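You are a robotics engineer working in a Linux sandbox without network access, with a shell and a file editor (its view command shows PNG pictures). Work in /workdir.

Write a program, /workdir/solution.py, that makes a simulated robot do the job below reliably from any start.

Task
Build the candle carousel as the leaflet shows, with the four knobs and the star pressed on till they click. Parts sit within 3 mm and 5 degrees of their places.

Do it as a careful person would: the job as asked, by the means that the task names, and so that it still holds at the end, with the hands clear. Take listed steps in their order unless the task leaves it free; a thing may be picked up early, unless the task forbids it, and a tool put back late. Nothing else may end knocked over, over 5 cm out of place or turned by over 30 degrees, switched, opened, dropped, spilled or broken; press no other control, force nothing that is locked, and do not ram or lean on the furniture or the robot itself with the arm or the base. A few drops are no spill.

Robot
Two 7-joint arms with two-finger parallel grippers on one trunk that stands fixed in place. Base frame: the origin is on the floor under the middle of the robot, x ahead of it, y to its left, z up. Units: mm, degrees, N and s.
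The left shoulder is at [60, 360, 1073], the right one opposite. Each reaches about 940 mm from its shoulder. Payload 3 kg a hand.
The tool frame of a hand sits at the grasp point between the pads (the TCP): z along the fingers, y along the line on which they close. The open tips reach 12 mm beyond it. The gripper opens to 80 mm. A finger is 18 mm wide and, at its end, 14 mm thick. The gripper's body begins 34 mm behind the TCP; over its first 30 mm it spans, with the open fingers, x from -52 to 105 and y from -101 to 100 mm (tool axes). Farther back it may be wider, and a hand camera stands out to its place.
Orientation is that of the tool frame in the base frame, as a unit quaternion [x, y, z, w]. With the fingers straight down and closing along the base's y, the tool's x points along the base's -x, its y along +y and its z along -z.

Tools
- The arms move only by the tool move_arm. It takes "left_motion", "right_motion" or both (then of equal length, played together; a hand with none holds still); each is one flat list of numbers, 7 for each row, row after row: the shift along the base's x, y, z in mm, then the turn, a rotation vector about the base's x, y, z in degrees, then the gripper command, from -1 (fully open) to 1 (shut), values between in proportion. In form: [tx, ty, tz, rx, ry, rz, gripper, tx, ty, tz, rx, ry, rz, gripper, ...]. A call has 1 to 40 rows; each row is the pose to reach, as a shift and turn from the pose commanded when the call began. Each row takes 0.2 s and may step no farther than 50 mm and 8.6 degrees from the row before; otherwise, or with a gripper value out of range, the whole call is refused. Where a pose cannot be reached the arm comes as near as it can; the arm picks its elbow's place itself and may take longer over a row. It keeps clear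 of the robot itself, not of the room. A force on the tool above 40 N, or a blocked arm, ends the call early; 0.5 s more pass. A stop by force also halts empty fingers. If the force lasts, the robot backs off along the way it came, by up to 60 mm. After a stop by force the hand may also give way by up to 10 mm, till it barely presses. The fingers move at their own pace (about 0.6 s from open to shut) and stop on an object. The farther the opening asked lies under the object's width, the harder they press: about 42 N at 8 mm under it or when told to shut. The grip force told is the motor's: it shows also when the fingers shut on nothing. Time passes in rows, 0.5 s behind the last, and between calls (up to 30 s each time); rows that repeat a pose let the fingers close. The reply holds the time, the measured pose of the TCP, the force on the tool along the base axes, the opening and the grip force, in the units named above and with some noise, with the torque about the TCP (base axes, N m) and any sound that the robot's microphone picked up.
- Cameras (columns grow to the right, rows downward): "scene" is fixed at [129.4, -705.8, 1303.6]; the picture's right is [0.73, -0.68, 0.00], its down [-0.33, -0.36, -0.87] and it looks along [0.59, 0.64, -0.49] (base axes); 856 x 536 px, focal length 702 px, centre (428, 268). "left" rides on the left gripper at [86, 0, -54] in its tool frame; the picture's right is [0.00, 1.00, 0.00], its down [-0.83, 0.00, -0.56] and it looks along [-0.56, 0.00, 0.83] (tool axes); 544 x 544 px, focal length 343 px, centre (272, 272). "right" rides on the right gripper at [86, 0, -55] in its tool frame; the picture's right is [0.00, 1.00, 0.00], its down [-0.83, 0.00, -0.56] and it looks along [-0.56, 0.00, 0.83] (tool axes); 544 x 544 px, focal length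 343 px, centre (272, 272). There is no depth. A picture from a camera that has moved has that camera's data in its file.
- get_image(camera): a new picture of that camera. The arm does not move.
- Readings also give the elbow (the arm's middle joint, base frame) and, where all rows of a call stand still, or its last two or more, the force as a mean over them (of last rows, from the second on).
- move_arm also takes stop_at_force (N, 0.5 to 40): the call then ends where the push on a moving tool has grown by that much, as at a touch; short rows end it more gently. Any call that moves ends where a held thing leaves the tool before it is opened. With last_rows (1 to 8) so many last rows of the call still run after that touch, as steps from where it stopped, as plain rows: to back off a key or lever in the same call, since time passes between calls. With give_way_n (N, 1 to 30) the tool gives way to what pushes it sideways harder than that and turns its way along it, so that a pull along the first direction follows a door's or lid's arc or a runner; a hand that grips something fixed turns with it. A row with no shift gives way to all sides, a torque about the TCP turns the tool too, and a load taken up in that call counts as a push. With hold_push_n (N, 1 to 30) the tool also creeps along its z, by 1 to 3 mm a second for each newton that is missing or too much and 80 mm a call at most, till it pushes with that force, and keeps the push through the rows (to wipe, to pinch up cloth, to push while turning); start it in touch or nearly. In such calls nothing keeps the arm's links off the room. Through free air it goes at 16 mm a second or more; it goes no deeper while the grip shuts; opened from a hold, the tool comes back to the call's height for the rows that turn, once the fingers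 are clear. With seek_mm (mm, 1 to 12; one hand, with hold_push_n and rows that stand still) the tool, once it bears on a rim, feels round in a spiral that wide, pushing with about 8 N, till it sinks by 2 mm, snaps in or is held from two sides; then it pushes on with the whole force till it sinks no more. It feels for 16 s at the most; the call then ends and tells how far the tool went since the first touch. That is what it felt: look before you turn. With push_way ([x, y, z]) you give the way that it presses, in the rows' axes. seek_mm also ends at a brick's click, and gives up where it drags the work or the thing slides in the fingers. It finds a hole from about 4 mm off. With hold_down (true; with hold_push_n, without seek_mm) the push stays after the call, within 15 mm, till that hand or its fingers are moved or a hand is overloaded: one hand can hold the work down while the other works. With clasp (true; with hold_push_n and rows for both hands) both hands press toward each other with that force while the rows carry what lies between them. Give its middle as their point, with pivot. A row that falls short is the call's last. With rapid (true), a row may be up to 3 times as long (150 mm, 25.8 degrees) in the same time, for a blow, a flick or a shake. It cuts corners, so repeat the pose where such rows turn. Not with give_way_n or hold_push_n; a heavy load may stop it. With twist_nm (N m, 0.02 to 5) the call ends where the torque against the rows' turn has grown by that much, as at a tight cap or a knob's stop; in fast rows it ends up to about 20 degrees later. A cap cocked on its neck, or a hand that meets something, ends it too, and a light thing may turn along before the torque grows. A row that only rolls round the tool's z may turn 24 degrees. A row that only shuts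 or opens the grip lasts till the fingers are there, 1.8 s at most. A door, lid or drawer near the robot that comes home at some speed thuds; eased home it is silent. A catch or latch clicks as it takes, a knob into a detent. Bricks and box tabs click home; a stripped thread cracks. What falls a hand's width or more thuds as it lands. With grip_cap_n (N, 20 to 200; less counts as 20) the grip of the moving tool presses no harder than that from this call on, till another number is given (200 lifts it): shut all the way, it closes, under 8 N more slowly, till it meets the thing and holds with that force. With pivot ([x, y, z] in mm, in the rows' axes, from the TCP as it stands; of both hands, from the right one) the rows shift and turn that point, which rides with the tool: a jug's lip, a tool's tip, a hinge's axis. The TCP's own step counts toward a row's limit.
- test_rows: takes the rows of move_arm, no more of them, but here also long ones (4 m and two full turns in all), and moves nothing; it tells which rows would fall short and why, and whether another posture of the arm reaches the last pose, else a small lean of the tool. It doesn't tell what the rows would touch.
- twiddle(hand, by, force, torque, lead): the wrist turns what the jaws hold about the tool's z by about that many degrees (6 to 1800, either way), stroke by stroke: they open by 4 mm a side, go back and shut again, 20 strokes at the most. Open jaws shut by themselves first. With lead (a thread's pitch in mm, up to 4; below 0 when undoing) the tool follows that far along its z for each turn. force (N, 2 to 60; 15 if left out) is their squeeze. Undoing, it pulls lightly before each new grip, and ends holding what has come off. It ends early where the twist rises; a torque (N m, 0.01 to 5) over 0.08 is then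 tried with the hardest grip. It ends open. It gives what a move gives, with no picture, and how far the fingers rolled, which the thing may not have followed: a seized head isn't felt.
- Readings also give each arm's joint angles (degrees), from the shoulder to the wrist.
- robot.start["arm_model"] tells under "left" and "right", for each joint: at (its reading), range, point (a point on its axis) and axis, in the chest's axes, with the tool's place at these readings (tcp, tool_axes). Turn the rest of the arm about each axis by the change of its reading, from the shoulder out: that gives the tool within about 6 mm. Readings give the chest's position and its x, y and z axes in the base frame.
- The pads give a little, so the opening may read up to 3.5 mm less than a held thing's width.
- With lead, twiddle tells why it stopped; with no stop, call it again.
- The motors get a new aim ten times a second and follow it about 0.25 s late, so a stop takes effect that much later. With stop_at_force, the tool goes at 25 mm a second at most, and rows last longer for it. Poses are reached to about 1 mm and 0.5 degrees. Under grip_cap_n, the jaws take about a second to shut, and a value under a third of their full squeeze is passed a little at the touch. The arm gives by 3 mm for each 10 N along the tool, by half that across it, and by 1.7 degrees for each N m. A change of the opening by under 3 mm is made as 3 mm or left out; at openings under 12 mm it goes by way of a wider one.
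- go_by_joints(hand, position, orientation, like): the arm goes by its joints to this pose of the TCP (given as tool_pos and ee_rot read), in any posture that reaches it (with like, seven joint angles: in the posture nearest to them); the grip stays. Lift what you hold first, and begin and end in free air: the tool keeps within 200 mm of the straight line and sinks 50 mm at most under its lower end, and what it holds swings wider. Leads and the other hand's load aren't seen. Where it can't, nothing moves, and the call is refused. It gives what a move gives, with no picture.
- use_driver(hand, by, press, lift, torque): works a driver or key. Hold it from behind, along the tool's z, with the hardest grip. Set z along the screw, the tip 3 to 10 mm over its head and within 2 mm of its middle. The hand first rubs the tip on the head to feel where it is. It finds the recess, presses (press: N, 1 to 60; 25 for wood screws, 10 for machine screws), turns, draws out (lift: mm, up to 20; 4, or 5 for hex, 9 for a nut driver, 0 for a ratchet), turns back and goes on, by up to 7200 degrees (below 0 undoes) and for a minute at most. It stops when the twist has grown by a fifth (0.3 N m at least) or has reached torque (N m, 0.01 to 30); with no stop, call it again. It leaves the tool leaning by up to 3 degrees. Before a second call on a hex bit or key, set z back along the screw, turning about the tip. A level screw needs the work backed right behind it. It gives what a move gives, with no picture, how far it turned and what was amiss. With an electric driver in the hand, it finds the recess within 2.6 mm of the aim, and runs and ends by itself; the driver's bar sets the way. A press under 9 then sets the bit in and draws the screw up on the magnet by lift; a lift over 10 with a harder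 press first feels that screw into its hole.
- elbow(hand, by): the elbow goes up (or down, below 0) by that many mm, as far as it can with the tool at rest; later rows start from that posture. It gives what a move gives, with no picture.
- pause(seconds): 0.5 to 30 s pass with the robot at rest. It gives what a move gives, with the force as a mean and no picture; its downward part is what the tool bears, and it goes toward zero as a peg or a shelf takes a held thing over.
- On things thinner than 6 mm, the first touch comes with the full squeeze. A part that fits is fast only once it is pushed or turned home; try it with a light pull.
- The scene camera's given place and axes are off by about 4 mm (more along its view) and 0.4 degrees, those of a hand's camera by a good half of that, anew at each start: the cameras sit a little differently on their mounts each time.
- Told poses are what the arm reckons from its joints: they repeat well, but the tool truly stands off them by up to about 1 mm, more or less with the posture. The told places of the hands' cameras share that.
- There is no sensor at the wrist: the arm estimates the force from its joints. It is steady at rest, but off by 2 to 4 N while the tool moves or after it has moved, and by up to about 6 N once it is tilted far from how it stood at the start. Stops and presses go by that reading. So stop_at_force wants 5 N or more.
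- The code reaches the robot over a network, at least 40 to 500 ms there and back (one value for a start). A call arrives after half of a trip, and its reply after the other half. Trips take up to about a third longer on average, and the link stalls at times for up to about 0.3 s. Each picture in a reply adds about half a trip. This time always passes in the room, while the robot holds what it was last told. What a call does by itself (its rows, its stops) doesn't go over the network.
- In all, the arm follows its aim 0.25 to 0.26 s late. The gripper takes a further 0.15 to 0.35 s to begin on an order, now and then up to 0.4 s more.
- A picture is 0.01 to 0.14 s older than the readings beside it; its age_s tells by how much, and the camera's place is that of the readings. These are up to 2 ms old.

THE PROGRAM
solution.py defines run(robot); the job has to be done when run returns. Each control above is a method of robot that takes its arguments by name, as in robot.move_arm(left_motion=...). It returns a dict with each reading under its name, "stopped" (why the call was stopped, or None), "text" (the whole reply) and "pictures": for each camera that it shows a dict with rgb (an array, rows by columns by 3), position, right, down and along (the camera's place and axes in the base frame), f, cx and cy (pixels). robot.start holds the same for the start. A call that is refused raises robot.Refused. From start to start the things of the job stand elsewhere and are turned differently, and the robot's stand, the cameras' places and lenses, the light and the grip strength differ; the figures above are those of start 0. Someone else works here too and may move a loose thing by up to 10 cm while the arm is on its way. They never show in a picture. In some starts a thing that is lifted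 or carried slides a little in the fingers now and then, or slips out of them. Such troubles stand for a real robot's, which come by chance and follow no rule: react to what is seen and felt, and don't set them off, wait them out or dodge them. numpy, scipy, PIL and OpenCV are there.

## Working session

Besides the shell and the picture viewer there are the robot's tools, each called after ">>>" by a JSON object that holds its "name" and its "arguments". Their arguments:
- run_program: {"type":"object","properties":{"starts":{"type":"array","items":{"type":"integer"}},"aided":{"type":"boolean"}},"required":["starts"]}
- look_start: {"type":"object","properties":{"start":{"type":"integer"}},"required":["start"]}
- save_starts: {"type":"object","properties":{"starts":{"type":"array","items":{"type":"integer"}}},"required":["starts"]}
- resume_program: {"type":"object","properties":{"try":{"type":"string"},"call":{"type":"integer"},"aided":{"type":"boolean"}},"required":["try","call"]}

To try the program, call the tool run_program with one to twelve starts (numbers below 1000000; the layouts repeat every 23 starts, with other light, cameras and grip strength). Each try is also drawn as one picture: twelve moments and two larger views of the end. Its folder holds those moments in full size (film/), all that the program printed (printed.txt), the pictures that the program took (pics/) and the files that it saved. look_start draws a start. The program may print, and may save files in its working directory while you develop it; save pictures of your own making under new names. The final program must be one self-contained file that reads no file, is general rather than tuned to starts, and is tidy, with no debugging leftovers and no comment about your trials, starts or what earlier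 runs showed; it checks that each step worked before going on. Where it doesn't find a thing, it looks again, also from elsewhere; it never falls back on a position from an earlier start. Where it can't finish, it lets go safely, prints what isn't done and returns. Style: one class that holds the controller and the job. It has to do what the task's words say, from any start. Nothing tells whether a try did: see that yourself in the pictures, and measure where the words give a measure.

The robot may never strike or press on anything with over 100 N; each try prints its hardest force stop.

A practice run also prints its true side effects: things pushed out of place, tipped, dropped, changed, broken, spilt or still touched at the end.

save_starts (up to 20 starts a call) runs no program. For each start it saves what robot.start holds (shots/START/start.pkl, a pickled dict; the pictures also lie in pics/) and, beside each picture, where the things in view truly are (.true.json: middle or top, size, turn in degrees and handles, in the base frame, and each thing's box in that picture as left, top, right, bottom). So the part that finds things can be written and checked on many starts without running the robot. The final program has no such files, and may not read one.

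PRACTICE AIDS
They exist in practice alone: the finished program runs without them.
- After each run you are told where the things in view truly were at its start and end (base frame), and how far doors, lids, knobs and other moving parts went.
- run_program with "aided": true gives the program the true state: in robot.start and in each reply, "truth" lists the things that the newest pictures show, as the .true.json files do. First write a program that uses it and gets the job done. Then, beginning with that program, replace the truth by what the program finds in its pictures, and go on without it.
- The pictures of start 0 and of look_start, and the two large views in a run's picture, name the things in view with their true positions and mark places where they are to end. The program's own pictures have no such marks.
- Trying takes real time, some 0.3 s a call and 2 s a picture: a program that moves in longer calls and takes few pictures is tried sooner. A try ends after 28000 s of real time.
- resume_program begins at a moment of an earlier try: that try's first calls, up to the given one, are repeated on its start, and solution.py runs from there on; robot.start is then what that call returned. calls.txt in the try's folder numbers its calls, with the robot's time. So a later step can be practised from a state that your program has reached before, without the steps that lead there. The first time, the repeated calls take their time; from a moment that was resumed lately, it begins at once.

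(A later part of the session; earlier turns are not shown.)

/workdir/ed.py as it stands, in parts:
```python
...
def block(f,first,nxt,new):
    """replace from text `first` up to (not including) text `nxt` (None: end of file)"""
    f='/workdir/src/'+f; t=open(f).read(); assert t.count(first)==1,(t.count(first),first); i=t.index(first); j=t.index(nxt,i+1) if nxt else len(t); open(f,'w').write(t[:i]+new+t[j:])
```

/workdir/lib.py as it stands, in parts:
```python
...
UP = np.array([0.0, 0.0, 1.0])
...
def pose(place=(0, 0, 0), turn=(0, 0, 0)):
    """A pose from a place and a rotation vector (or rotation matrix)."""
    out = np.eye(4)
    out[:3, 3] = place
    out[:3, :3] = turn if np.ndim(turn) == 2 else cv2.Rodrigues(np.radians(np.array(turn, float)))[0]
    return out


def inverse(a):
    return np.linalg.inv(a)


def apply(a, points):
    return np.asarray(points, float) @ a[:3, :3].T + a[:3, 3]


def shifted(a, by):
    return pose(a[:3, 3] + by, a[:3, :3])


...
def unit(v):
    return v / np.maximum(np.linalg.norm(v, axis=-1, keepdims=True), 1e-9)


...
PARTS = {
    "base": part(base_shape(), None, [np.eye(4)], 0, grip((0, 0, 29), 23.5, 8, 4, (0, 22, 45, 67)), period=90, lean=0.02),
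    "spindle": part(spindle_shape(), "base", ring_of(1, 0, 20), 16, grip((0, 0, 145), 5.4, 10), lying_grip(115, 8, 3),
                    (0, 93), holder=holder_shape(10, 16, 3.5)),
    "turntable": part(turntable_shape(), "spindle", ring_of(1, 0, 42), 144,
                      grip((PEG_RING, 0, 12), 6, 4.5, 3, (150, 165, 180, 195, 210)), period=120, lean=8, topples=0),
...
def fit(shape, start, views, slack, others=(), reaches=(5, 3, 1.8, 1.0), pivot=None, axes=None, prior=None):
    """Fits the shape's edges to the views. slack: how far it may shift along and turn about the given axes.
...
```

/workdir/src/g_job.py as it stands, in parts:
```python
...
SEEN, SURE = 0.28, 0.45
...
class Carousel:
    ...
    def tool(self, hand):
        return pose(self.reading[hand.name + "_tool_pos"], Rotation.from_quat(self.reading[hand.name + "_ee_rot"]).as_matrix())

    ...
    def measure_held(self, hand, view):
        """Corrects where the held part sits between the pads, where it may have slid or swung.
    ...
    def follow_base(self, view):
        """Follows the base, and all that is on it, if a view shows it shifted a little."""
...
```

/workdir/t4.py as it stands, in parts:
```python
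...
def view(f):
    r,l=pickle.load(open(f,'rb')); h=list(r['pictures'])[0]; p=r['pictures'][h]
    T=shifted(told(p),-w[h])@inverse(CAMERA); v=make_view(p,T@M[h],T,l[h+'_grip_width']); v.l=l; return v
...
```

```bash
cd /workdir && cat src/a_head.py src/c_parts.py; cat ed.py lg.sh t48.py t49.py sv.py
```

```text
"""Builds the candle carousel in the order of its leaflet.

Parts are found by colour in the hand cameras' pictures and measured by fitting their outlines.
Grasps and ways are chosen for clearance against a model of everything on the table.
Lengths are in mm, angles in degrees, and a pose is a 4 x 4 matrix.
"""
from functools import lru_cache
from itertools import product
from types import SimpleNamespace as Record

import cv2
import numpy as np
from scipy import ndimage
from scipy.spatial.transform import Rotation

UP = np.array([0.0, 0.0, 1.0])


# ---------------------------------------------------------------- poses

def pose(place=(0, 0, 0), turn=(0, 0, 0)):
    """A pose from a place and a rotation vector (or rotation matrix)."""
    out = np.eye(4)
    out[:3, 3] = place
    out[:3, :3] = turn if np.ndim(turn) == 2 else cv2.Rodrigues(np.radians(np.array(turn, float)))[0]
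    return out


def inverse(a):
    return np.linalg.inv(a)


def apply(a, points):
    return np.asarray(points, float) @ a[:3, :3].T + a[:3, 3]


def shifted(a, by):
    return pose(a[:3, 3] + by, a[:3, :3])


def turn_of(matrix):
    return Rotation.from_matrix(matrix[:3, :3]).as_rotvec(degrees=True)


def unit(v):
    return v / np.maximum(np.linalg.norm(v, axis=-1, keepdims=True), 1e-9)


def length(v):
    return float(np.linalg.norm(v))


def angle(a, b):
    return float(np.degrees(np.arccos(np.clip(unit(a) @ unit(b), -1, 1))))


def heading(v):
    return float(np.degrees(np.arctan2(v[1], v[0])))


def toward(azimuth):
    return np.array([np.cos(np.radians(azimuth)), np.sin(np.radians(azimuth)), 0.0])


def wrap(degrees):
    return (degrees + 180) % 360 - 180


def swing(a, b):
    """The shortest rotation (as a vector) that takes direction a to b."""
    axis = np.cross(a, b)
    return unit(axis if length(axis) > 1e-6 else np.cross(a, [0.6, 0.8, 0.0])) * angle(a, b)


def standing(place, yaw=0.0):
    return pose(place, (0, 0, yaw))




# ---------------------------------------------------------------- the parts and the hand

TABLE, MAT = 740.0, 8.0

# Middle and half width of each colour in saturation, hue and brightness.
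TONES = {
    "any": ((0, 0, 0), (99, 99, 99)),
    "red": ((1.00, -0.80, 4.0), (0.60, 0.52, 9.0)),
    "green": ((-0.03, 0.72, 4.0), (0.32, 0.45, 9.0)),
    "white": ((0.06, 0.06, 5.3), (0.22, 0.16, 0.7)),
    "steel": ((0.10, 0.06, 4.5), (0.32, 0.20, 9.0)),
    "dark": ((0.07, 0.05, 3.5), (0.40, 0.30, 1.1)),
    "wood": ((0.56, 0.21, 4.5), (0.15, 0.14, 9.0)),
    "brass": ((1.55, 0.73, 4.5), (0.88, 0.45, 9.0)),
    "brown": ((0.55, -0.05, 4.0), (0.28, 0.15, 9.0)),
    "blue": ((-0.34, 0.08, 4.0), (0.20, 0.18, 9.0)),
    "table": ((0.76, 0.25, 4.5), (0.20, 0.15, 9.0)),
}
COLOURS = list(TONES)

PILLAR_RING, CANDLE_RING, PEG_RING = 70.7, 82.0, 33.2


def base_shape():
    disc = lathe([(0, 0), (101, 0), (101, 16), (99, 18), (0, 18)], "brown")
    bush = [(0, 18), (11.75, 18), (11.75, 36), (4.8, 36), (3.3, 34.5), (3.3, 19), (0, 19)]
    socket = [(0, 18), (12, 18), (12, 33.5), (5.8, 33.5), (4.3, 32), (4.3, 18.5), (0, 18.5)]
    cup = [(0, 18), (16, 18), (16, 20), (10.3, 20), (10.3, 34.5), (8.3, 34.5), (7.3, 33.5), (7.3, 20), (0, 20)]
    return make_shape(disc, lathe(bush, "brass"),
                      *[lathe(socket, "red", PILLAR_RING * toward(45 + 90 * k)) for k in range(4)],
                      *[lathe(cup, "brass", CANDLE_RING * toward(90 * k)) for k in range(4)])


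def spindle_shape():
    shaft = [(0, 0), (2, 0), (3, 1), (3, 16), (4, 16), (4, 131), (2.7, 132), (2.7, 164.5), (1.5, 166), (0, 166)]
    return make_shape(tube(0, 11, 16, 22, "brass"), lathe(shaft, "steel"))


def turntable_shape():
    peg = [(0, 6), (3, 6), (3, 16), (2, 17), (0, 17)]
    return make_shape(lathe([(4.5, 1.5), (6, 0), (48.6, 0), (48.6, 6), (4.5, 6)], "white"), tube(4.5, 10, 6, 26, "wood"),
                      *[lathe(peg, "wood", PEG_RING * toward(120 * k)) for k in range(3)])


def tree_shape():
    trunk = [(0, 11), (3.4, 11), (3.4, 1.2), (4.6, 0), (8.8, 0), (8.8, 13), (0, 13)]
    crown = [(0, 13), (12.5, 13), (12.5, 23), (7, 25.5), (10, 25.5), (10, 33), (3.75, 37), (7.4, 37), (0.4, 54), (0, 54)]
    return make_shape(lathe(crown, "green"), lathe(trunk, "brown"))


def candle_shape():
    return make_shape(lathe([(0, 0), (6, 0), (7, 1), (7, 53.5), (3, 60), (0, 60)], "red"))


def pillar_shape():
    return make_shape(lathe([(0, 0), (3, 0), (4, 1), (4, 14), (9, 14), (9, 24), (6, 27.25), (8.5, 31), (6, 34.5),
                             (9, 50), (8.25, 66), (6, 82), (8.5, 86), (6, 90), (9, 93), (9, 109), (4, 109), (4, 127),
                             (3, 128), (0, 128)], "wood"))


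def brace_shape():
    arm = [(10, -7.5), (64, -7.5), (64, 7.5), (10, 7.5)]
    return make_shape(tube(4.8, 14, 0, 16, "red"),
                      *[tube(4.4, 11.5, 0, 8, "red", PILLAR_RING * toward(90 * k)) for k in range(4)],
                      *[plate(arm, 0, 8, "red", standing((0, 0, 0), 90 * k)) for k in range(4)])


def knob_shape():
    dome = [(9.6 * np.cos(a), 10.3 + 10.6 * np.sin(a)) for a in np.radians(np.arange(0, 90, 15))]
    return make_shape(lathe([(0, 9), (4.3, 9), (4.3, 1.2), (5.4, 0), (9.6, 0), *dome, (0, 20.9)], "wood"))


def fan_shape():
    blade = [(10, -3), (79.7, -16.2), (82.5, -13.5), (82.5, 13.5), (79.7, 16.2), (10, 3)]
    return make_shape(tube(2.8, 11.5, 0, 22, "wood"),
                      *[plate(blade, -1, 1, "wood", standing((0, 0, 12.2), 36 * k) @ pose(turn=(20, 0, 0)))
                        for k in range(10)])


def star_shape():
    """Its middle is that of the plate, about which it looks nearly the same in five turns."""
    points = [(6.6 if k % 2 else 15.7) * toward(90 + 36 * k)[:2] for k in range(10)]
    shape = make_shape(lathe([(0, 9), (2.9, 9), (2.9, 1.2), (4.1, 0), (7.3, 0), (7.8, 0.5), (7.8, 13), (0, 18)], "brass"),
                       plate(points, -1.6, 1.6, "brass", pose((0, 0, 24), (90, 0, 0))))
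    shape.middle, shape.radius = 24 * UP, 26.0
    return shape


def grip(at, width, dip, turns=24, azimuths=(0,)):
    """A way to hold a part: the point between the pads, the width there, how far below it the fingers reach,
    in how many like places round the part it is found, and the ways in which the fingers may point there."""
    return Record(at=np.array(at, float), width=width, dips=np.atleast_1d(dip), turns=turns, azimuths=azimuths)


def lying_grip(height, width, dip, turns=24):
    return grip((0, 0, height), width, dip, turns, (90, 270))


def part(shape, host, seats, entry, upright, lying=None, tilts=(0,), period=0, lean=2.0, topples=None, holder=None,
         yaws=24, clicks=False):
    """A kind of part.

    host: the kind that it goes on. seats: its places on the base (for trees, on the turntable).
    entry: how far it goes down from where it meets the host. upright, lying: its grips. tilts: how it may rest.
    period: the turn after which it looks the same (0 if round). lean: how far it may lean when upright.
    topples: the lean up to which it rights itself (None if it cannot stand). holder: the cup that it comes in.
    yaws: in how many turns it may sit in its seat."""
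    return Record(shape=shape, host=host, seats=seats, entry=entry, upright=upright, lying=lying, tilts=tilts,
                  period=period, lean=lean, topples=topples, holder=holder, yaws=yaws, clicks=clicks,
                  pushes=(20, 30) if clicks else (13,))


def ring_of(count, radius, height, first=0.0):
    return [pose(radius * toward(first + 360 * k / count) + height * UP) for k in range(count)]


def holder_shape(radius, height, bore):
    return make_shape(tube(bore, radius, -2, height - 2, "table"))


PARTS = {
    "base": part(base_shape(), None, [np.eye(4)], 0, grip((0, 0, 29), 23.5, 8, 4, (0, 22, 45, 67)), period=90, lean=0.02),
    "spindle": part(spindle_shape(), "base", ring_of(1, 0, 20), 16, grip((0, 0, 145), 5.4, 10), lying_grip(115, 8, 3),
                    (0, 93), holder=holder_shape(10, 16, 3.5)),
    "turntable": part(turntable_shape(), "spindle", ring_of(1, 0, 42), 144,
                      grip((PEG_RING, 0, 12), 6, 4.5, 3, (150, 165, 180, 195, 210)), period=120, lean=8, topples=0),
    "tree": part(tree_shape(), "turntable", ring_of(3, PEG_RING, 6), 11, grip((0, 0, 18), 25, 4),
                 lying_grip(20, 25, (10, 7, 3)), (0, 92), topples=8),
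    "candle": part(candle_shape(), "base", ring_of(4, CANDLE_RING, 21), 14, grip((0, 0, 44), 14, 9),
                   lying_grip(42, 14, 5.5), (0, 90), topples=0, holder=holder_shape(14, 14, 7.5)),
    "pillar": part(pillar_shape(), "base", ring_of(4, PILLAR_RING, 20, 45), 14, grip((0, 0, 101), 18, 8),
                   lying_grip(101, 18, 7), (0, 90), holder=holder_shape(11, 16, 4.5)),
    "brace": part(brace_shape(), "pillar", [standing((0, 0, 129), 45)], 60, grip((42, 0, 4), 15, (10, 6, 2.5), 4, (0, 180)),
                  period=90, lean=6, topples=0, yaws=4),
    "knob": part(knob_shape(), "brace", ring_of(4, PILLAR_RING, 137, 45), 11, grip((0, 0, 6), 19, 4.3),
                 lying_grip(11, 19, (8.3, 4.5)), (0, 28, 90, 152, 180), topples=16, clicks=True),
    "fan": part(fan_shape(), "spindle", ring_of(1, 0, 154), 33, grip((0, 0, 19), 23, 2.5, 10, (0, 18)),
                period=36, lean=6, topples=0),
    "star": part(star_shape(), "fan", ring_of(1, 0, 176.5), 11, grip((0, 0, 26), 3.5, 7, 2),
                 lying_grip(29.5, 29.5, 2.5, 1), (0, 101), period=180, topples=9, clicks=True),
}

DOWN = pose(turn=(0, 180, 0))
CAMERA = pose((85.7, 0, -54), (0, -34.24, 0)) @ pose(turn=(0, 0, 90))


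def pad_edges(opening):
    """The straight edges of both finger pads that the hand's camera sees, in the tool frame."""
    rows = []
    for side in (1, -1):
        for a, b, out in (((8.7, 9, 10.0), (8.7, 3, 10.0), UP), ((10.16, 9.3, -5), (10.16, 9.3, 7), (0, side, 0)),
                          ((6, 7.98, -6.46), (-7, 7.98, -6.46), (0, side, 0)),
                          ((-8.7, 9.5, -5.33), (-8.7, 3, -5.33), (-1, 0, 0))):
            a, b = (np.add(end, (0, opening / 2, 0)) * (1, side, 1) for end in (a, b))
            eye, out = unit(CAMERA[:3, 3] - a), 0.1 * np.array(out)
            rows.append(edge_rows(along(a, b, 0.7), unit(b - a), out + eye, out - eye, 0.7))
    rows = np.vstack(rows)
    return Record(pieces=(), point=rows[:, :3], tangent=rows[:, 3:6], side_a=rows[:, 6:9], side_b=rows[:, 9:12],
                  span=rows[:, 12], colour=np.full(len(rows), COLOURS.index("dark")), sharp=np.ones(len(rows), bool))


@lru_cache(None)
def fingers(opening):
    """Both fingers in the tool frame."""
    pad, shank = [(0, -7), (15, -7), (14, 12), (0, 12)], [(7, -7), (17, -40), (29, -40), (15, -7)]
    frame = pose(turn=[[0, 0, 1], [1, 0, 0], [0, 1, 0]])
    return make_shape(*[plate(np.add(outline, (opening / 2, 0))[::side] * (side, 1), -10.5, 10.5, "any", frame)
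                        for side in (1, -1) for outline in (pad, shank)])
def sub(f,a,b):
    f='/workdir/src/'+f; t=open(f).read(); assert t.count(a)==1,(f,t.count(a),a); open(f,'w').write(t.replace(a,b))
def block(f,first,nxt,new):
    """replace from text `first` up to (not including) text `nxt` (None: end of file)"""
    f='/workdir/src/'+f; t=open(f).read(); assert t.count(first)==1,(t.count(first),first); i=t.index(first); j=t.index(nxt,i+1) if nxt else len(t); open(f,'w').write(t[:i]+new+t[j:])
#!/bin/bash
# lg.sh RUN FROM TO [width]
sed -n "$2,$3p" /workdir/runs/$1/log.txt | sed "s/ j\[[^]]*\]//; s/{'stop_at_force': \([0-9.]*\)}/ G\1/; s/stopped in row \([0-9]*\) ([a-z]* hand): the force on the tool changed by as much as was asked[^{]*/TOUCH@\1 /; s/stopped in row [0-9]* ([a-z]* hand): //; s/ doubt\[.*//; s/ move\[.*\]  \[/ [/" | sed "s,'stops so far': '[^']*',,"  | grep -v "^ *> \(plan_for\|look_at\|let_go\|measure_held\|measure_seat\)" | cut -c1-${4:-190}
from t21 import *
import gzip
def state(run,n):
    c=Carousel.__new__(Carousel); vars(c).update(pickle.load(gzip.open(f'runs/{run}/states/{n}.pkl'))); c.tried=[]
    c.holders=[(PARTS[k].holder,p) for k,p in c.holders]; return c
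def ms(m): return 'NOWAY' if m.cost==np.inf else '[%.1f %s %s>%s seat %s goal %s]'%(m.cost,'LR'[m.arm],tl(m.start@m.style.grasp),tl(m.goal@m.style.grasp),m.seat,ps(m.goal))
if __name__=='__main__':
  for run,n,k in(('015_start10',443,'star'),('015_start12',153,'tree'),('015_start5',457,'knob')):
    c=state(run,n); x=[t for t in c.all_of(k) if t.seat is None][0]; t=time.time(); m=c.plan_for(x); print(run,ps(x.pose),ms(m),'%.0fs'%(time.time()-t))
    t=time.time(); s=plan_shove(k,x.pose,c.ground.table,c.shoulders,room_over(c.heights(x)))
    if s.cost<np.inf:
        x.pose=shifted(x.pose,0.8*s.shift); print('  shove',round(s.cost,1),s.arm,ps(s.tool),s.shift.round(),'%.0fs'%(time.time()-t),ms(c.plan_for(x)))
from t48 import *
c=state('015_start5',457); x=[t for t in c.all_of('knob') if t.seat is None][0]
print([p[:2,3].round().tolist() for _,p in c.holders])
for sh in((-25,14,0),(-40,0,0),(-80,0,0)):
  p=shifted(x.pose,np.array(sh)); top=c.heights(x); room=room_over(top); print(sh,len(c.spots_for(x,top)),top[cells(p[:3,3])])
  for st in grasp_styles('knob',p):
    T=p@st.turns@st.grasp; g=side_room(room,spread(T,hand_points(st.opening))); e=effort(c.shoulders,room,T,st.opening)
    print('   ',tl(T[0]),st.opening,'gap %.1f'%g.max(),e.min(1).round(1),'low %.1f'%spread(T[:1],hand_points(st.opening))[...,2].min(),end=';')
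  print()
"""sv.py RUN i j k ... : montage of views with the model overlaid"""
from ana import *
D=load(sys.argv[1]); raw='-r' in sys.argv
ims=[(mk(D.raw[int(i)]).rgb if raw else overlay(D.raw[int(i)])) for i in sys.argv[2:] if i!='-r']
mont(ims,'v/m.png',3 if len(ims)!=4 else 2,scale=0.8 if len(ims)>2 else 1)
```

```bash
cd /workdir && cat src/d_vision.py src/e_search.py; cat ana.py t52.py t53.py t21.py
```

```text
# ---------------------------------------------------------------- pictures

def project(view, points):
    local = apply(view.into, points)
    return view.centre + view.f * local[..., :2] / np.maximum(local[..., 2:], 1.0)


def rays(view, pixels):
    flat = (np.asarray(pixels, float) - view.centre) / view.f
    return unit(np.concatenate([flat, np.ones(flat.shape[:-1] + (1,))], -1) @ view.pose[:3, :3].T)


def on_level(view, pixels, height):
    way = rays(view, pixels)
    return view.pose[:3, 3] + way * (height - view.pose[2, 3]) / np.minimum(way[..., 2:], -1e-3)


def sample(image, pixels):
    grid = pixels.reshape(-1, 2).astype(np.float32)
    padded = np.pad(grid, ((0, -len(grid) % 512), (0, 0))).reshape(-1, 512, 2)
    values = cv2.remap(image, padded, None, cv2.INTER_LINEAR, borderMode=cv2.BORDER_REPLICATE)
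    return values.reshape((-1,) + image.shape[2:])[:len(grid)].reshape(pixels.shape[:-1] + image.shape[2:])


def in_frame(view, pixels, margin=3):
    return ((pixels > margin) & (pixels < np.array(view.rgb.shape[1::-1]) - 1 - margin)).all(-1)


def tones(rgb):
    """Saturation, hue and brightness, on a scale that the exposure does not change."""
    red, green, blue = cv2.split(np.log(cv2.GaussianBlur(rgb.astype(np.float32), (0, 0), 1.0) + 6))
    return red - blue, 2 * green - red - blue, (red + green + blue) / 3


def colour_balance(views):
    """A camera's colour cast and gain, from the table and the mats in its views."""
    ground = np.mgrid[600:880:4, -480:540:4, TABLE:TABLE + 1].reshape(3, -1).T
    seen = np.vstack([sample(cv2.merge(tones(view.rgb)[:2]), pixels[sample(view.free, pixels) * in_frame(view, pixels) > 0])
                      for view in views for pixels in [project(view, ground)]])
    table, mat = (np.median(seen[abs(seen[:, 0] - np.percentile(seen[:, 0], p)) < 0.1], axis=0) for p in (80, 8))
    for _ in range(4):
        table, mat = (np.median(seen[np.abs(seen - middle).max(1) < 0.15], axis=0) for middle in (table, mat))
    return Record(table=table, gain=1.05 / np.clip(table[0] - mat[0], 0.8, 1.35))


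def add_colours(view, balance):
    """Gives the view a map for each colour: how well each pixel matches it, from 0 to 1."""
    saturation, hue, brightness = tones(view.rgb)
    seen = (0.73 + (saturation - float(balance.table[0])) * float(balance.gain),
            0.25 + (hue - float(balance.table[1])) * float(balance.gain), brightness)
    view.colours = np.array([1 / (1 + sum(((s - m) / w) ** 2 for s, m, w in zip(seen, *tone)) ** 2)
                             for tone in TONES.values()], np.float32)


def told_pose(picture):
    left, _, right = np.linalg.svd(np.column_stack([picture["right"], picture["down"], picture["along"]]))
    return pose(picture["position"], left @ right)


def make_view(picture, camera, tool, opening):
    """A hand camera's picture with the poses of camera and tool."""
    red, green, blue = cv2.split(np.log(cv2.GaussianBlur(picture["rgb"].astype(np.float32), (0, 0), 0.7) + 25))
    view = Record(rgb=picture["rgb"], pose=camera, into=inverse(camera), tool=tool, f=picture["f"], colours=None,
                  centre=np.array([picture["cx"], picture["cy"]]) - 0.5, free=np.ones(red.shape, np.float32),
                  contrast=cv2.merge([(red + green + blue) / 3, 1.6 * (red - green), 1.6 * (green - blue)]),
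                  blockers=[(fingers(round(opening)), tool)])
    for finger in view.blockers[0][0].pieces:
        corners = np.round(project(view, apply(tool, finger.skin))).astype(np.int32)
        cv2.fillConvexPoly(view.free, cv2.convexHull(corners), 0)
    return view


def visible_edges(shape, where, view, others=(), most=260):
    """The shape's edge samples that the view should show: index, and whether each is on the outline."""
    eye = apply(inverse(where), view.pose[:3, 3])
    sight = eye - shape.point
    front_a, front_b = (shape.side_a * sight).sum(1) > 0, (shape.side_b * sight).sum(1) > 0
    outline = front_a != front_b
    index = np.flatnonzero(outline | (front_a & front_b & shape.sharp))
    index = index[in_frame(view, project(view, apply(where, shape.point[index])))]
    share = max(len(index) / (2 * most), 1)
    index = index[(np.arange(len(index)) * 0.618034 % 1) * share < 1]
    if shape.pieces:
        index = index[~hidden(shape, shape.point[index], eye, -0.3)]
    for other, place in list(others) + view.blockers:
        into = inverse(place)
        index = index[~hidden(other, apply(into @ where, shape.point[index]), apply(into, view.pose[:3, 3]), 0.3)]
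    return Record(index=index, outline=outline[index], share=share)


def match_edges(shape, where, view, edges, reach, pivot):
    """Looks across each edge sample for the picture's edge: its offset in pixels, the trust in it, the
    offset's change with a shift and turn of the shape, and the length of edge (pixels) that the sample stands for."""
    index, turn = edges.index, where[:3, :3]
    points = apply(where, shape.point[index])
    sight = points - view.pose[:3, 3]
    outward = (shape.side_a[index] + shape.side_b[index]) @ turn.T
    tangent = shape.tangent[index] @ turn.T
    across = np.cross(tangent, sight)
    across *= np.where((across * outward).sum(1) < 0, -1, 1)[:, None]
    across = np.where(shape.sharp[index, None], across, np.cross(sight, np.cross(outward, sight)))
    across = across @ view.pose[:3, :3]
    across /= np.maximum(np.hypot(across[:, 0], across[:, 1]), 1e-9)[:, None]
    normal, depth = across[:, :2], sight @ view.pose[:3, 2]
    pull = across @ view.pose[:3, :3].T * (view.f / depth)[:, None]
    slope = np.column_stack([pull, np.radians(np.cross(points - pivot, pull))])

    steps = np.arange(-np.ceil(2.2 * reach) - 1.5, np.ceil(2.2 * reach) + 1.6, 0.5 if reach < 3 else 1.0)
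    spots = project(view, points)[:, None] + steps[:, None] * normal[:, None]
    side = normal[:, None, ::-1] * [0.7, -0.7]
    seen = sample(view.contrast, spots + side) + sample(view.contrast, spots - side)
    strength = np.linalg.norm(seen[:, 2:] - seen[:, :-2], axis=2) / (4 * (steps[1] - steps[0]))
    before, here, after = strength[:, :-2], strength[:, 1:-1], strength[:, 2:]
    offset = steps[2:-2] + (steps[1] - steps[0]) * np.clip(
        0.5 * (before - after) / np.minimum(before - 2 * here + after, -1e-6), -0.5, 0.5)
    weight = ((here >= before) & (here > after)) * here ** 2 / (here ** 2 + 0.045 ** 2)
    if view.colours is not None:
        inner = np.clip(np.round(spots[:, 2:-2] - 2 * normal[:, None]).astype(int), 0,
                        np.array(view.rgb.shape[1::-1]) - 1)
        weight *= 0.15 + 0.85 * view.colours[shape.colour[index, None], inner[..., 1], inner[..., 0]]
    weight *= np.exp(-0.5 * (offset / reach) ** 2)
    keen = weight ** 2 * np.sqrt(here)
    offset = (keen * offset).sum(1) / (keen.sum(1) + 1e-12)
    extent = shape.span[index] * view.f / depth * np.linalg.norm(np.cross(tangent, unit(sight)), axis=1)
    return offset, weight.max(1), slope, extent * edges.share * np.where(edges.outline, 1.0, 0.6)


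def fit(shape, start, views, slack, others=(), reaches=(5, 3, 1.8, 1.0), pivot=None, axes=None, prior=None):
    """Fits the shape's edges to the views. slack: how far it may shift along and turn about the given axes.
    Gives the pose, the share of its edges that were found, a score, and the doubt left in the six figures."""
    prior = start if prior is None else prior
    pivot = shape.middle if pivot is None else np.array(pivot, float)
    frame = np.kron(np.eye(2), np.eye(3) if axes is None else axes)
    stiff = np.zeros((7, 7))
    stiff[:6, :6], stiff[6, 6] = frame @ np.diag(1 / np.square(np.array(slack, float))) @ frame.T, 1 / 0.25 ** 2
    where, bleed, normal = start, 0.0, stiff
    found = total = 0.0
    for stage, reach in enumerate(reaches):
        if stage != len(reaches) - 1 or not stage:
            edges = [visible_edges(shape, where, view, others) for view in views]
        for _ in range(3):
            centre = apply(where, pivot)
            away = np.r_[centre - apply(prior, pivot), turn_of(where[:3, :3] @ prior[:3, :3].T), bleed]
            normal, pull, found, total = stiff.copy(), -stiff @ away, 0.0, 0.0
            for view, seen in zip(views, edges):
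                if len(seen.index):
                    offset, trust, slope, extent = match_edges(shape, where, view, seen, reach, centre)
                    slope = np.column_stack([slope, seen.outline])
                    weight = trust * extent / (8 * (0.2 + 0.25 * reach) ** 2)
                    normal += slope.T @ (slope * weight[:, None])
                    pull += slope.T @ (weight * (offset - bleed * seen.outline))
                    found, total = found + trust @ extent, total + extent.sum()
            step = np.linalg.solve(normal, pull)
            where = pose(centre + step[:3], step[3:6]) @ pose(-centre) @ where
            bleed += step[6]
    doubt = np.sqrt(np.diag(frame.T @ np.linalg.inv(normal)[:6, :6] @ frame))
    return Record(pose=where, share=found / max(total, 30.0), score=found - 0.3 * total, seen=total, doubt=doubt)


def camera_mount(pictures):
    """Where a hand's camera truly sits in the tool frame, from how it sees the open finger pads."""
    views, pads = [make_view(picture, CAMERA, np.eye(4), 80) for picture in pictures], pad_edges(80)
    shifts = np.mgrid[-8:8.1:0.8, -8:8.1:0.8, -8:8.1:0.8].reshape(3, -1).T
    outward, score = 0.6 * unit(pads.side_a + pads.side_b)[::4], 0
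    for view in views:
        view.blockers = []
        outside, inside = (sample(view.contrast[..., 0], project(view, pads.point[::4] + shifts[:, None] + side))
                           for side in (outward, -outward))
        score += np.clip(outside - inside, -0.2, 0.4).sum(1)
    result = fit(pads, pose(shifts[score.argmax()]), views, (3, 3, 3, 0.15, 0.15, 0.15), reaches=(3, 1.5, 1.0),
                 pivot=CAMERA[:3, 3], prior=np.eye(4))
    return pose(turn=(0, -0.25, 0)) @ inverse(result.pose) @ CAMERA


# ---------------------------------------------------------------- finding things

VOXEL = 3.0
SEARCH_BOX = np.array([[500, -600, TABLE - 1], [960, 680, TABLE + 20]])


def box_around(point, reach):
    return np.array([[*(point[:2] + side * reach), height] for side, height in zip((-1, 1), SEARCH_BOX[:, 2])])


def unexplained(view, known, colour):
    """The view's pixels that show neither the fingers nor this colour on any of the known (shape, pose) pairs."""
    free = view.free.copy()
    for shape, where in known:
        for piece in shape.pieces:
            points = apply(where, piece.skin if piece.colour == colour else np.zeros((0, 3)))
            for pixel, depth in zip(project(view, points), apply(view.into, points)[:, 2]):
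                if depth > 30 and abs(pixel).max() < 2000:
                    cv2.circle(free, (int(pixel[0]), int(pixel[1])), int(view.f / depth * 4.8) + 1, 0, -1)
    return free


def colour_volume(views, known, colour, low, size, step=VOXEL):
    """For each cell of a box (indexed z, y, x), how well the views agree that it has the colour."""
    total = np.zeros((*size[::-1], 2), np.float32)
    for view in views:
        mask = unexplained(view, known, colour)
        image = cv2.merge([view.colours[COLOURS.index(colour)] * mask, mask])
        lens = np.array([[view.f, 0, view.centre[0]], [0, view.f, view.centre[1]], [0, 0, 1]]) @ view.into[:3]
        for k, level in enumerate(total):
            warp = lens @ [[step, 0, low[0]], [0, step, low[1]], [0, 0, low[2] + k * step], [0, 0, 1]]
            level += cv2.warpPerspective(image, warp, level.shape[1::-1], flags=cv2.INTER_LINEAR | cv2.WARP_INVERSE_MAP)
    return total[..., 0] / np.maximum(total[..., 1], 1.5)


def resting(shape, tilt):
    """The shape tipped over by tilt, with its middle over the origin and its lowest point on it."""
    tipped = pose(turn=(tilt, 0, 0)) @ pose(-shape.middle * [0, 0, 1])
    return shifted(tipped, -apply(tipped, shape.skin)[:, 2].min() * UP)


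@lru_cache(None)
def probes(kind, tilt):
    """For each colour of a resting part: points that should have it, and points beside them that should not."""
    shape = PARTS[kind].shape
    where = resting(shape, tilt)
    skin = apply(where, shape.skin)
    grid = np.mgrid[tuple(slice(a, b, 2.0) for a, b in zip(skin.min(0) - (9, 9, -2), skin.max(0) + (9, 9, 0)))]
    grid, out = np.moveaxis(grid, 0, -1), {}
    for colour in dict.fromkeys(piece.colour for piece in shape.pieces):
        pieces = Record(pieces=[piece for piece in shape.pieces if piece.colour == colour])
        gap = distance(pieces, apply(inverse(where), grid.reshape(-1, 3))).reshape(grid.shape[:3])
        inside, beside = grid[gap < -0.8], grid[(gap < 8) & (gap.min(2, keepdims=True) > 3.5)]
        out[colour] = [points[np.random.default_rng(0).choice(len(points), 60 if shape.radius > 40 else 30)]
                       for points in (inside, beside)]
    return out


def rests(kind, tilts, step):
    """The ways in which a part may rest: tilt and yaw, in steps that move its ends by about step mm."""
    this = PARTS[kind]
    for tilt in tilts:
        period = 360 if tilt % 180 else this.period
        count = max(int(np.radians(period) * min(this.shape.radius, 60) / step), 1)
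        yield from ((tilt, yaw) for yaw in np.arange(count) * period / count)


def search(kind, tilts, views, known, low, high, most):
    """Likely poses of a part whose foot lies in a box, by its colours alone: (score, pose), the best first."""
    shape = PARTS[kind].shape
    edge = int(shape.radius / VOXEL) + 5
    low = np.array(low, float) - VOXEL * np.array([edge, edge, 0])
    levels = int((high[2] - low[2]) / VOXEL) + 1
    size = np.r_[((high[:2] - low[:2]) / VOXEL).astype(int) + edge, levels + int(np.ptp(shape.skin[:, 2]) / VOXEL) + 4]
    volumes = {colour: colour_volume(views, known, colour, low, size).ravel() for colour in probes(kind, 0)}
    strides = np.array([1, size[0], size[0] * size[1]])
    everywhere = np.mgrid[edge:size[0] - edge, edge:size[1] - edge, :levels].reshape(3, -1).T @ strides
    main = next(iter(volumes))
    stained = np.flatnonzero(volumes[main] > 0.4)
    allowed = np.zeros(size.prod(), bool)
    allowed[everywhere] = True
    found = []
    for tilt, yaw in rests(kind, tilts, 8.0):
        turn = standing((0, 0, 0), yaw)
        offsets = {colour: [np.round(apply(turn, points) / VOXEL).astype(int) @ strides for points in pair]
                   for colour, pair in probes(kind, tilt).items()}
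        cells = np.unique(np.concatenate([stained - offset for offset in offsets[main][0][:3]]))
        cells = cells[allowed[np.clip(cells, 0, len(allowed) - 1)]]
        cells = cells[volumes[main][cells[:, None] + offsets[main][0][:10]].mean(1) > 0.35]
        score = np.mean([volumes[colour][cells[:, None] + inside].mean(1) - volumes[colour][cells[:, None] + beside].mean(1)
                         for colour, (inside, beside) in offsets.items()], axis=0)
        places = low + VOXEL * np.column_stack(np.unravel_index(cells, size[::-1])[::-1])
        found += [(score[i], standing(places[i], yaw) @ resting(shape, tilt)) for i in peaks(score, places, most)]
    middles = np.array([apply(where, shape.middle) for _, where in found]).reshape(-1, 3)
    return [found[i] for i in peaks(np.array([score for score, _ in found]), middles, most)]


def peaks(score, places, most):
    """The indices of the best scores, none of them close to a better one."""
    score, out = score.copy(), []
    while len(out) < most and len(score) and score.max() > 0.08:
        out.append(score.argmax())
        score[np.hypot(*(places - places[out[-1]])[:, :2].T) < 14] = 0
    return out


def measure(kind, start, views, others, shift=6.0, reaches=(5, 3, 1.8, 1.0)):
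    """Fits a resting part from a pose near its own."""
    this, upright = PARTS[kind], abs(start[2, 2]) > 0.9
    lean = this.lean if upright else 12.0
    spin = 15.0 if this.period else 0.01
    return fit(this.shape, start, views, (shift, shift, shift, lean, lean, spin), others, reaches, axes=start[:3, :3])


def sinking(shape, where, floor):
    """How deep a pose lies in the floor: the least and the most that the floor's steps leave open."""
    points = apply(where, shape.skin)
    under = np.array([floor[cells(points + 4 * toward(azimuth))] for azimuth in range(0, 360, 90)])
    return (under.min(0) - points[:, 2]).max(), (under.max(0) - points[:, 2]).max()


def unrest(shape, where, floor):
    """From 0 to 1: how far a pose is from resting on the floor, neither sunk into it nor floating."""
    least, most = sinking(shape, where, floor)
    return float(np.clip((max(least, -most - 1) - 2) / 4, 0, 1))


def rested(shape, where, floor):
    """A pose that nearly rests on the floor, made to rest on it."""
    least, _ = sinking(shape, where, floor)
    return shifted(where, least * UP) if -2.5 < least < 4 else where


def settle(kind, tilts, near, views, others, floor):
    """Tries every way in which a part may rest about where a pose is, and keeps the one that fits best."""
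    shape, tries = PARTS[kind].shape, []
    middle = apply(near, shape.middle)
    foot = np.r_[middle[:2], apply(near, shape.skin)[:, 2].min()]
    scale = max(max(view.f / length(view.pose[:3, 3] - middle) for view in views), 1.3)

    def merit(result):
        return result.score - 0.2 * result.seen * unrest(shape, result.pose, floor)

    for start in [near] + [standing(foot, yaw) @ resting(shape, tilt) for tilt, yaw in rests(kind, tilts, 10.0)]:
        tries.append(measure(kind, start, views, others, reaches=(2.8 * scale, 1.3 * scale)))
    best = sorted(tries, key=merit)[-5:]
    return max((measure(kind, result.pose, views, others, reaches=(3, 1.8, 1.0)) for result in best), key=merit)


def measure_closely(kind, start, views, others, floor):
    this = PARTS[kind]
    others = beside(others, apply(start, this.shape.middle))
    if this.topples:
        return settle(kind, this.tilts, start, views, others, floor)
    return measure(kind, start, views, others, reaches=(8, 5, 3, 1.8, 1.0))


def overlaps(shape, where, others):
    """Whether a shape lies in one of the others, or is one of them."""
    for other, place in others:
        gap = distance(other, apply(inverse(place) @ where, shape.skin))
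        if (gap < 1.5).mean() > 0.4 or (distance(shape, apply(inverse(where) @ place, other.skin)) < -2.5).sum() > 2:
            return True
        if (gap < -3).mean() > 0.03:
            return True
    return False


def best_views(views, point, most):
    """The nearest of the views that have the point in their picture."""
    pixels = [project(view, point) for view in views]
    views = [view for view, pixel in zip(views, pixels) if in_frame(view, pixel, 10) and sample(view.free, pixel) > 0.5]
    return sorted(views, key=lambda view: length(view.pose[:3, 3] - point))[:most]


def beside(others, point, reach=150.0):
    return [(shape, where) for shape, where in others if length(apply(where, shape.middle) - point) < shape.radius + reach]


def on_table(ground, point):
    """Whether a point is over the table and in front of the leaflet."""
    return cv2.dilate(ground.table.astype(np.uint8), disc(5))[cells(point)] and ground.floor[cells(point)] <= TABLE + 2 * MAT


def find(kind, tilts, views, known, ground, count, box=SEARCH_BOX):
    """Parts of a kind that rest on the table and are none of the known (shape, pose) pairs, the surest first."""
    shape, fitted, found = PARTS[kind].shape, [], []
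    for colour_score, where in search(kind, tilts, views, known, *box, 2 * count + 4):
        middle = apply(where, shape.middle)
        sure = [(shape, result.pose) for result in fitted if result.trust > 1.2]
        near, others = best_views(views, middle, 4), beside(list(known) + sure, middle)
        if len(sure) == count or not near or not on_table(ground, middle) or overlaps(shape, where, others):
            continue
        if len(tilts) > 1 or kind == "turntable":
            result = settle(kind, tilts, where, near, others, ground.floor)
        else:
            result = measure(kind, where, near, others)
        result.trust = result.share + colour_score - 0.2 * unrest(shape, result.pose, ground.floor)
        if result.share > 0.22 and result.trust > 0.6 and not overlaps(shape, result.pose, others):
            fitted.append(result)
    for result in sorted(fitted, key=lambda result: -result.trust):
        if not overlaps(shape, result.pose, [(shape, other.pose) for other in found]):
            found.append(result)
    return found
import os
os.environ['OMP_NUM_THREADS']='1'; os.environ['OPENBLAS_NUM_THREADS']='1'
from dv import *
import lib, time, sys, glob
from harness import ps as _ps
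def ps(p): return _ps(lib,p)
NAMES={'carousel base':'base','steel spindle':'spindle','white turntable':'turntable','fir tree':'tree','turned pillar':'pillar','red cross brace':'brace','little red candle':'candle','fan wheel':'fan','pillar knob':'knob'}
def records(run):
    f=open(f'/workdir/runs/{run}/views.pkl','rb'); out=[]
    while True:
        try: out.append(pickle.load(f))
        except Exception: return out
def mk(d):
    p=dict(d['pic'],rgb=cv2.imdecode(d['png'],1)); v=make_view(p,d['pose'],d['tool'],d['w']); add_colours(v,d['balance']); v.d=d; return v
def load(run):
    R=records(run); return Record(raw=[r[1] for r in R if r[0]=='view'],stocks=[r[1:] for r in R if r[0]=='stock'])
def offline(things,ground):
    c=Carousel.__new__(Carousel); c.shoulders=[np.array([60,360,1073.]),np.array([60,-360,1073.])]
    c.things=[Record(kind=k,pose=p.copy(),seat=s) for k,p,s in things]; c.ground=ground; c.doubted=[]; c.tried=[]
    c.holders=[(PARTS[t.kind].holder,pose(t.pose[:3,3])) for t in c.things if PARTS[t.kind].holder and t.seat is None]
    return c
def showmap(top,extra=None):
    im=cv2.applyColorMap((np.clip((top-735)/200,0,1)**.5*255).astype(np.uint8),cv2.COLORMAP_TURBO)
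    if extra is not None: im[~extra]//=2
    return im[120:1000,50:480].transpose(1,0,2)[::-1,::-1,::-1].copy()
def overlay(d,size=544):
    v=mk(d); items=[(PARTS[k].shape,p) for k,p,s in d['things']]
    if d['held']: items.append((PARTS[d['held'][0]].shape,d['tool']@d['held'][1]))
    im=v.rgb.copy()
    for i,(sh,w) in enumerate(items):
        e=visible_edges(sh,w,v,items[:i]+items[i+1:],most=300)
        for q in project(v,apply(w,sh.point[e.index])): im[int(round(q[1])),int(round(q[0]))]=(0,255,255)
    return im
from ana import *
from multiprocessing import Pool
def one(run):
    D=load(run); out=[]; prev=None
    for d in D.raw:
        if d['held'] and d['stack'][-1] in('insert','set_down'):
            first=not(prev and prev['held'] and prev['i']==d['i']-1); v=mk(d); kind,hp=d['held']; this=PARTS[kind]; across=v.tool[:3,1]; R={}
            prior=v.tool@hp
            for slid,swung in product((0,5,10,15,21),(0,-12,12,-24,24)):
                start=shifted(v.tool@pose(turn=(0,swung,0))@hp,-slid*UP); axes=np.column_stack([unit(np.cross(across,start[:3,2])),across,start[:3,2]])
                r=fit(this.shape,start,[v],(0.5,0.3,2.5,0.3,4 if swung else 0.4,3 if this.period else 0.01),(),(7,4,2,1.0),apply(inverse(start),v.tool[:3,3]),axes)
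                a=np.column_stack([unit(np.cross(across,prior[:3,2])),across,prior[:3,2]]); piv=apply(inverse(prior),v.tool[:3,3])
                R[slid,swung]=(r.score,r.seen,r.share,(apply(r.pose,piv)-v.tool[:3,3])@a,turn_of(r.pose[:3,:3]@prior[:3,:3].T)@across,(r.pose[:3,3]-prior[:3,3])@a)
            out.append((run,d['i'],kind,first,angle(v.tool[:3,2],-UP)*np.sign(-v.tool[2,0]),R))
        prev=d
    return out
if __name__=='__main__':
    runs=sorted(os.path.basename(r) for r in glob.glob('runs/01[45]_*')+glob.glob('runs/021_*'))
    with Pool(6) as p: res=sum(p.map(one,runs),[])
    pickle.dump(res,open('v/held.pkl','wb'))
import pickle,numpy as np
res=pickle.load(open('v/held.pkl','rb'))
for kind in ('spindle','turntable','tree','candle','pillar','brace','knob','fan','star'):
    rows=[]
    for run,i,k,first,tilt,R in res:
        if k!=kind or not first: continue
        h0=R[0,0]; h1=max((v for (s,w),v in R.items() if s and not w),key=lambda v:v[0]); h2=max((v for (s,w),v in R.items() if w),key=lambda v:v[0])
        g1=(h1[0]-h0[0])/max(h0[1],30); b=h1 if g1>0.03 else h0; g2=(h2[0]-b[0])/max(b[1],30)
        rows.append((h0[2],*b[3],b[4],b[5][0],g2))
        if abs(b[3][2])>3.2 or g2>0.09 or b[2]<0.35: print('   ',run[1:].replace('start',''),i,'tilt %.0f'%tilt,'share %.2f'%b[2],'g1 %.2f'%g1,b[3].round(1),'| g2 %.2f swing %.0f'%(g2,h2[4]),h2[3].round(1))
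    rows=np.array(rows); print(kind,len(rows),'share %.2f'%np.median(rows[:,0]),'x %.1f±%.1f z %.1f swing %.1f±%.1f footx %.1f±%.1f'%(np.mean(rows[:,1]),np.std(rows[:,1]),np.median(rows[:,3]),np.mean(rows[:,4]),np.std(rows[:,4]),np.mean(rows[:,5]),np.std(rows[:,5])),'g2',np.percentile(rows[:,6],[50,90]).round(2))
from ana import *
def tl(T): return '%d/%d'%(round(angle(T[:3,2],-UP)*np.sign(-T[2,0]+1e-6)),round(heading(-T[:3,0])))
def dry(c,pull=True):
    base=c.things[0]
    rows,_=cells(base.pose[:3,3]+np.outer(np.arange(-60,61,20),(0,1,0)))
    front=place_of(rows,c.ground.table[rows].argmax(1))[:,0].max()
    p=base.pose[0,3]-max(front+108,640); print('base',base.pose[:2,3].round(),'pull',round(p))
    if pull and p>0: base.pose=shifted(base.pose,(-p,0,0))
    for kind in list(PARTS)[1:]:
        out=''; t=time.time()
        for n in range(12):
            if not c.free_seats(kind): break
            loose=[x for x in c.all_of(kind) if x.seat is None]
            if not loose: out+=' MISSING'; break
            ms=[c.plan_for(x,c.seat_goals(kind)) for x in loose]; i=int(np.argmin([m.cost for m in ms])); m=ms[i]; x=loose[i]
            if m.cost==np.inf: out+=' NOWAY '+ps(x.pose); x.seat=c.free_seats(kind)[0]; x.pose=c.seat_pose(kind,x.seat); continue
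            out+=' [%.1f %s %s>%s%s]'%(m.cost,'LR'[m.arm],tl(m.start@m.style.grasp),tl(m.goal@m.style.grasp),'' if m.seat is not None else ' via(%d,%d,t%d)'%(*m.goal[:2,3],angle(m.goal[:3,2],UP)))
            x.pose,x.seat=m.goal,m.seat
            if m.seat is None and m.goal[2,2]>0.7: x.pose=standing((*m.goal[:2,3],c.ground.floor[cells(m.goal[:3,3])]),heading(m.goal[:3,0]))
        print(' ',kind,'%.0fs'%(time.time()-t),out,flush=True)
if __name__=='__main__':
    for r in sys.argv[1:]:
        D=load(r); c=offline(*D.stocks[0])
        for t in c.all_of('knob'): t.pose=standing((*apply(t.pose,PARTS['knob'].shape.middle)[:2],748))
        dry(c)
```

```bash
cd /workdir && cp -r src src_ctx7 && cat > e1.py <<'E'
from ed import *
block('g_job.py','    def measure_held(self, hand, view):','    def follow_base(','''    def measure_held(self, hand, view, bumped=False):
        """Corrects where the held part sits between the pads, and tells whether it was seen there. One view shows
        a swing poorly, so only a much better fit counts as one, unless the part has bumped into something."""
        held, this = hand.held, PARTS[hand.held.kind]
        across, results = view.tool[:3, 1], []
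        steady = (0.8, 0.3, 2.5, 0.3, 1.5) if held.move.style.lying else (0.3, 0.3, 2.5, 0.3, 0.4)
        for slid, swung in product((0, 5, 10, 15, 21), (0, -12, 12, -24, 24)):
            start = shifted(view.tool @ pose(turn=(0, swung, 0)) @ held.pose, -slid * UP)
            axes = np.column_stack([unit(np.cross(across, start[:3, 2])), across, start[:3, 2]])
            slack = (*((1.5, 0.3, 2.5, 0.5, 4) if swung else steady), 3 if this.period else 0.01)
            result = fit(this.shape, start, [view], slack, (), (7, 4, 2, 1.0), apply(inverse(start), view.tool[:3, 3]), axes)
            handicap = 0.05 * bool(slid) + (0.08 if bumped else 0.18) * bool(swung)
            results.append((result.score - handicap * result.seen, result))
        result = max(results, key=lambda pair: pair[0])[1]
        if result.share > SEEN:
            held.pose = inverse(view.tool) @ result.pose
            view.blockers.append((this.shape, result.pose))
        return result.share > SEEN

''')
E
python e1.py; python build.py; grep -n "STATE\|> advance\|!!" runs/021_start34/log.txt | tail -20; grep -n "STATE\|> advance\|!!" runs/021_start27/log.txt | tail -40;  grep -n "STATE\|> advance\|!!\|stock knob" runs/021_start40/log.txt | head -20
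```

```text
1300:STATE call 539
1301:> advance star  [1690]
1313:!! shove: RuntimeError('there is no way to take the star')
1314:!! advance: RuntimeError('there is no way to take the star')
1351:STATE call 569
1352:> advance star  [1749]
1364:!! shove: RuntimeError('there is no way to take the star')
1365:!! advance: RuntimeError('there is no way to take the star')
1404:STATE call 601
1405:> advance star  [1802]
1417:!! shove: RuntimeError('there is no way to take the star')
1418:!! advance: RuntimeError('there is no way to take the star')
1458:STATE call 634
1459:> advance star  [1863]
1472:!! shove: RuntimeError('there is no way to take the star')
1473:!! advance: RuntimeError('there is no way to take the star')
1512:STATE call 667
1513:> advance star  [1926]
1525:!! shove: RuntimeError('there is no way to take the star')
1526:!! advance: RuntimeError('there is no way to take the star')
871:!! advance: RuntimeError('a pillar cannot be found')
910:STATE call 405
911:> advance pillar  [1372]
959:STATE call 424
960:> advance brace  [1448]
1011:STATE call 445
1012:> advance knob  [1513]
1069:STATE call 464
1070:> advance knob  [1600]
1126:STATE call 484
1127:> advance knob  [1667]
1179:STATE call 502
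1180:> advance knob  [1730]
1262:!! insert: RuntimeError('the knob does not go on')
1263:!! seat_part: RuntimeError('the knob does not go on')
1264:!! advance: RuntimeError('the knob does not go on')
1323:STATE call 576
1324:> advance knob  [2182]
1391:STATE call 607
1392:> advance fan  [2275]
1440:STATE call 625
1441:> advance star  [2339]
1456:STATE call 633
1457:> advance star  [2361]
1472:STATE call 641
1473:> advance star  [2379]
1488:STATE call 649
1489:> advance star  [2398]
1505:STATE call 658
1506:> advance star  [2424]
1522:STATE call 667
1523:> advance star  [2444]
1538:STATE call 675
1539:> advance star  [2466]
1555:STATE call 684
1556:> advance star  [2487]
1574:STATE call 695
1575:> advance star  [2515]
1590:STATE call 703
1591:> advance star  [2536]
34:   stock knob(618.6 -283.2 748.7 | t1.5 az-132 yaw-40.0) seat None
35:   stock knob(649.1 -359.6 749.0 | t3.1 az-167 yaw-65.9) seat None
36:   stock knob(794.2 -89.8 750.1 | t85.7 az-171 yaw-81.1) seat None
37:   stock knob(646.9 -408.1 748.6 | t3.4 az58 yaw131.2) seat None
79:!! shove: RuntimeError('there is no way to take the knob')
80:!! clear_lane: RuntimeError('there is no way to take the knob')
81:!! draw_base_near: RuntimeError('there is no way to take the knob')
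115:   stock knob(618.6 -283.2 748.7 | t1.5 az-132 yaw-40.0) seat None
116:   stock knob(649.1 -359.6 749.0 | t3.1 az-167 yaw-65.9) seat None
117:   stock knob(795.4 -89.3 749.5 | t85.6 az-167 yaw-76.9) seat None
118:   stock knob(646.9 -408.1 748.6 | t3.4 az58 yaw131.2) seat None
134:!! shove: RuntimeError('there is no way to take the knob')
135:!! clear_lane: RuntimeError('there is no way to take the knob')
136:!! draw_base_near: RuntimeError('there is no way to take the knob')
169:   stock knob(618.6 -283.2 748.7 | t1.5 az-132 yaw-40.0) seat None
170:   stock knob(649.1 -359.6 749.0 | t3.1 az-167 yaw-65.9) seat None
171:   stock knob(795.3 -89.3 749.5 | t85.7 az-167 yaw-76.8) seat None
172:   stock knob(646.9 -408.1 748.6 | t3.4 az58 yaw131.2) seat None
188:!! shove: RuntimeError('there is no way to take the knob')
189:!! clear_lane: RuntimeError('there is no way to take the knob')
```

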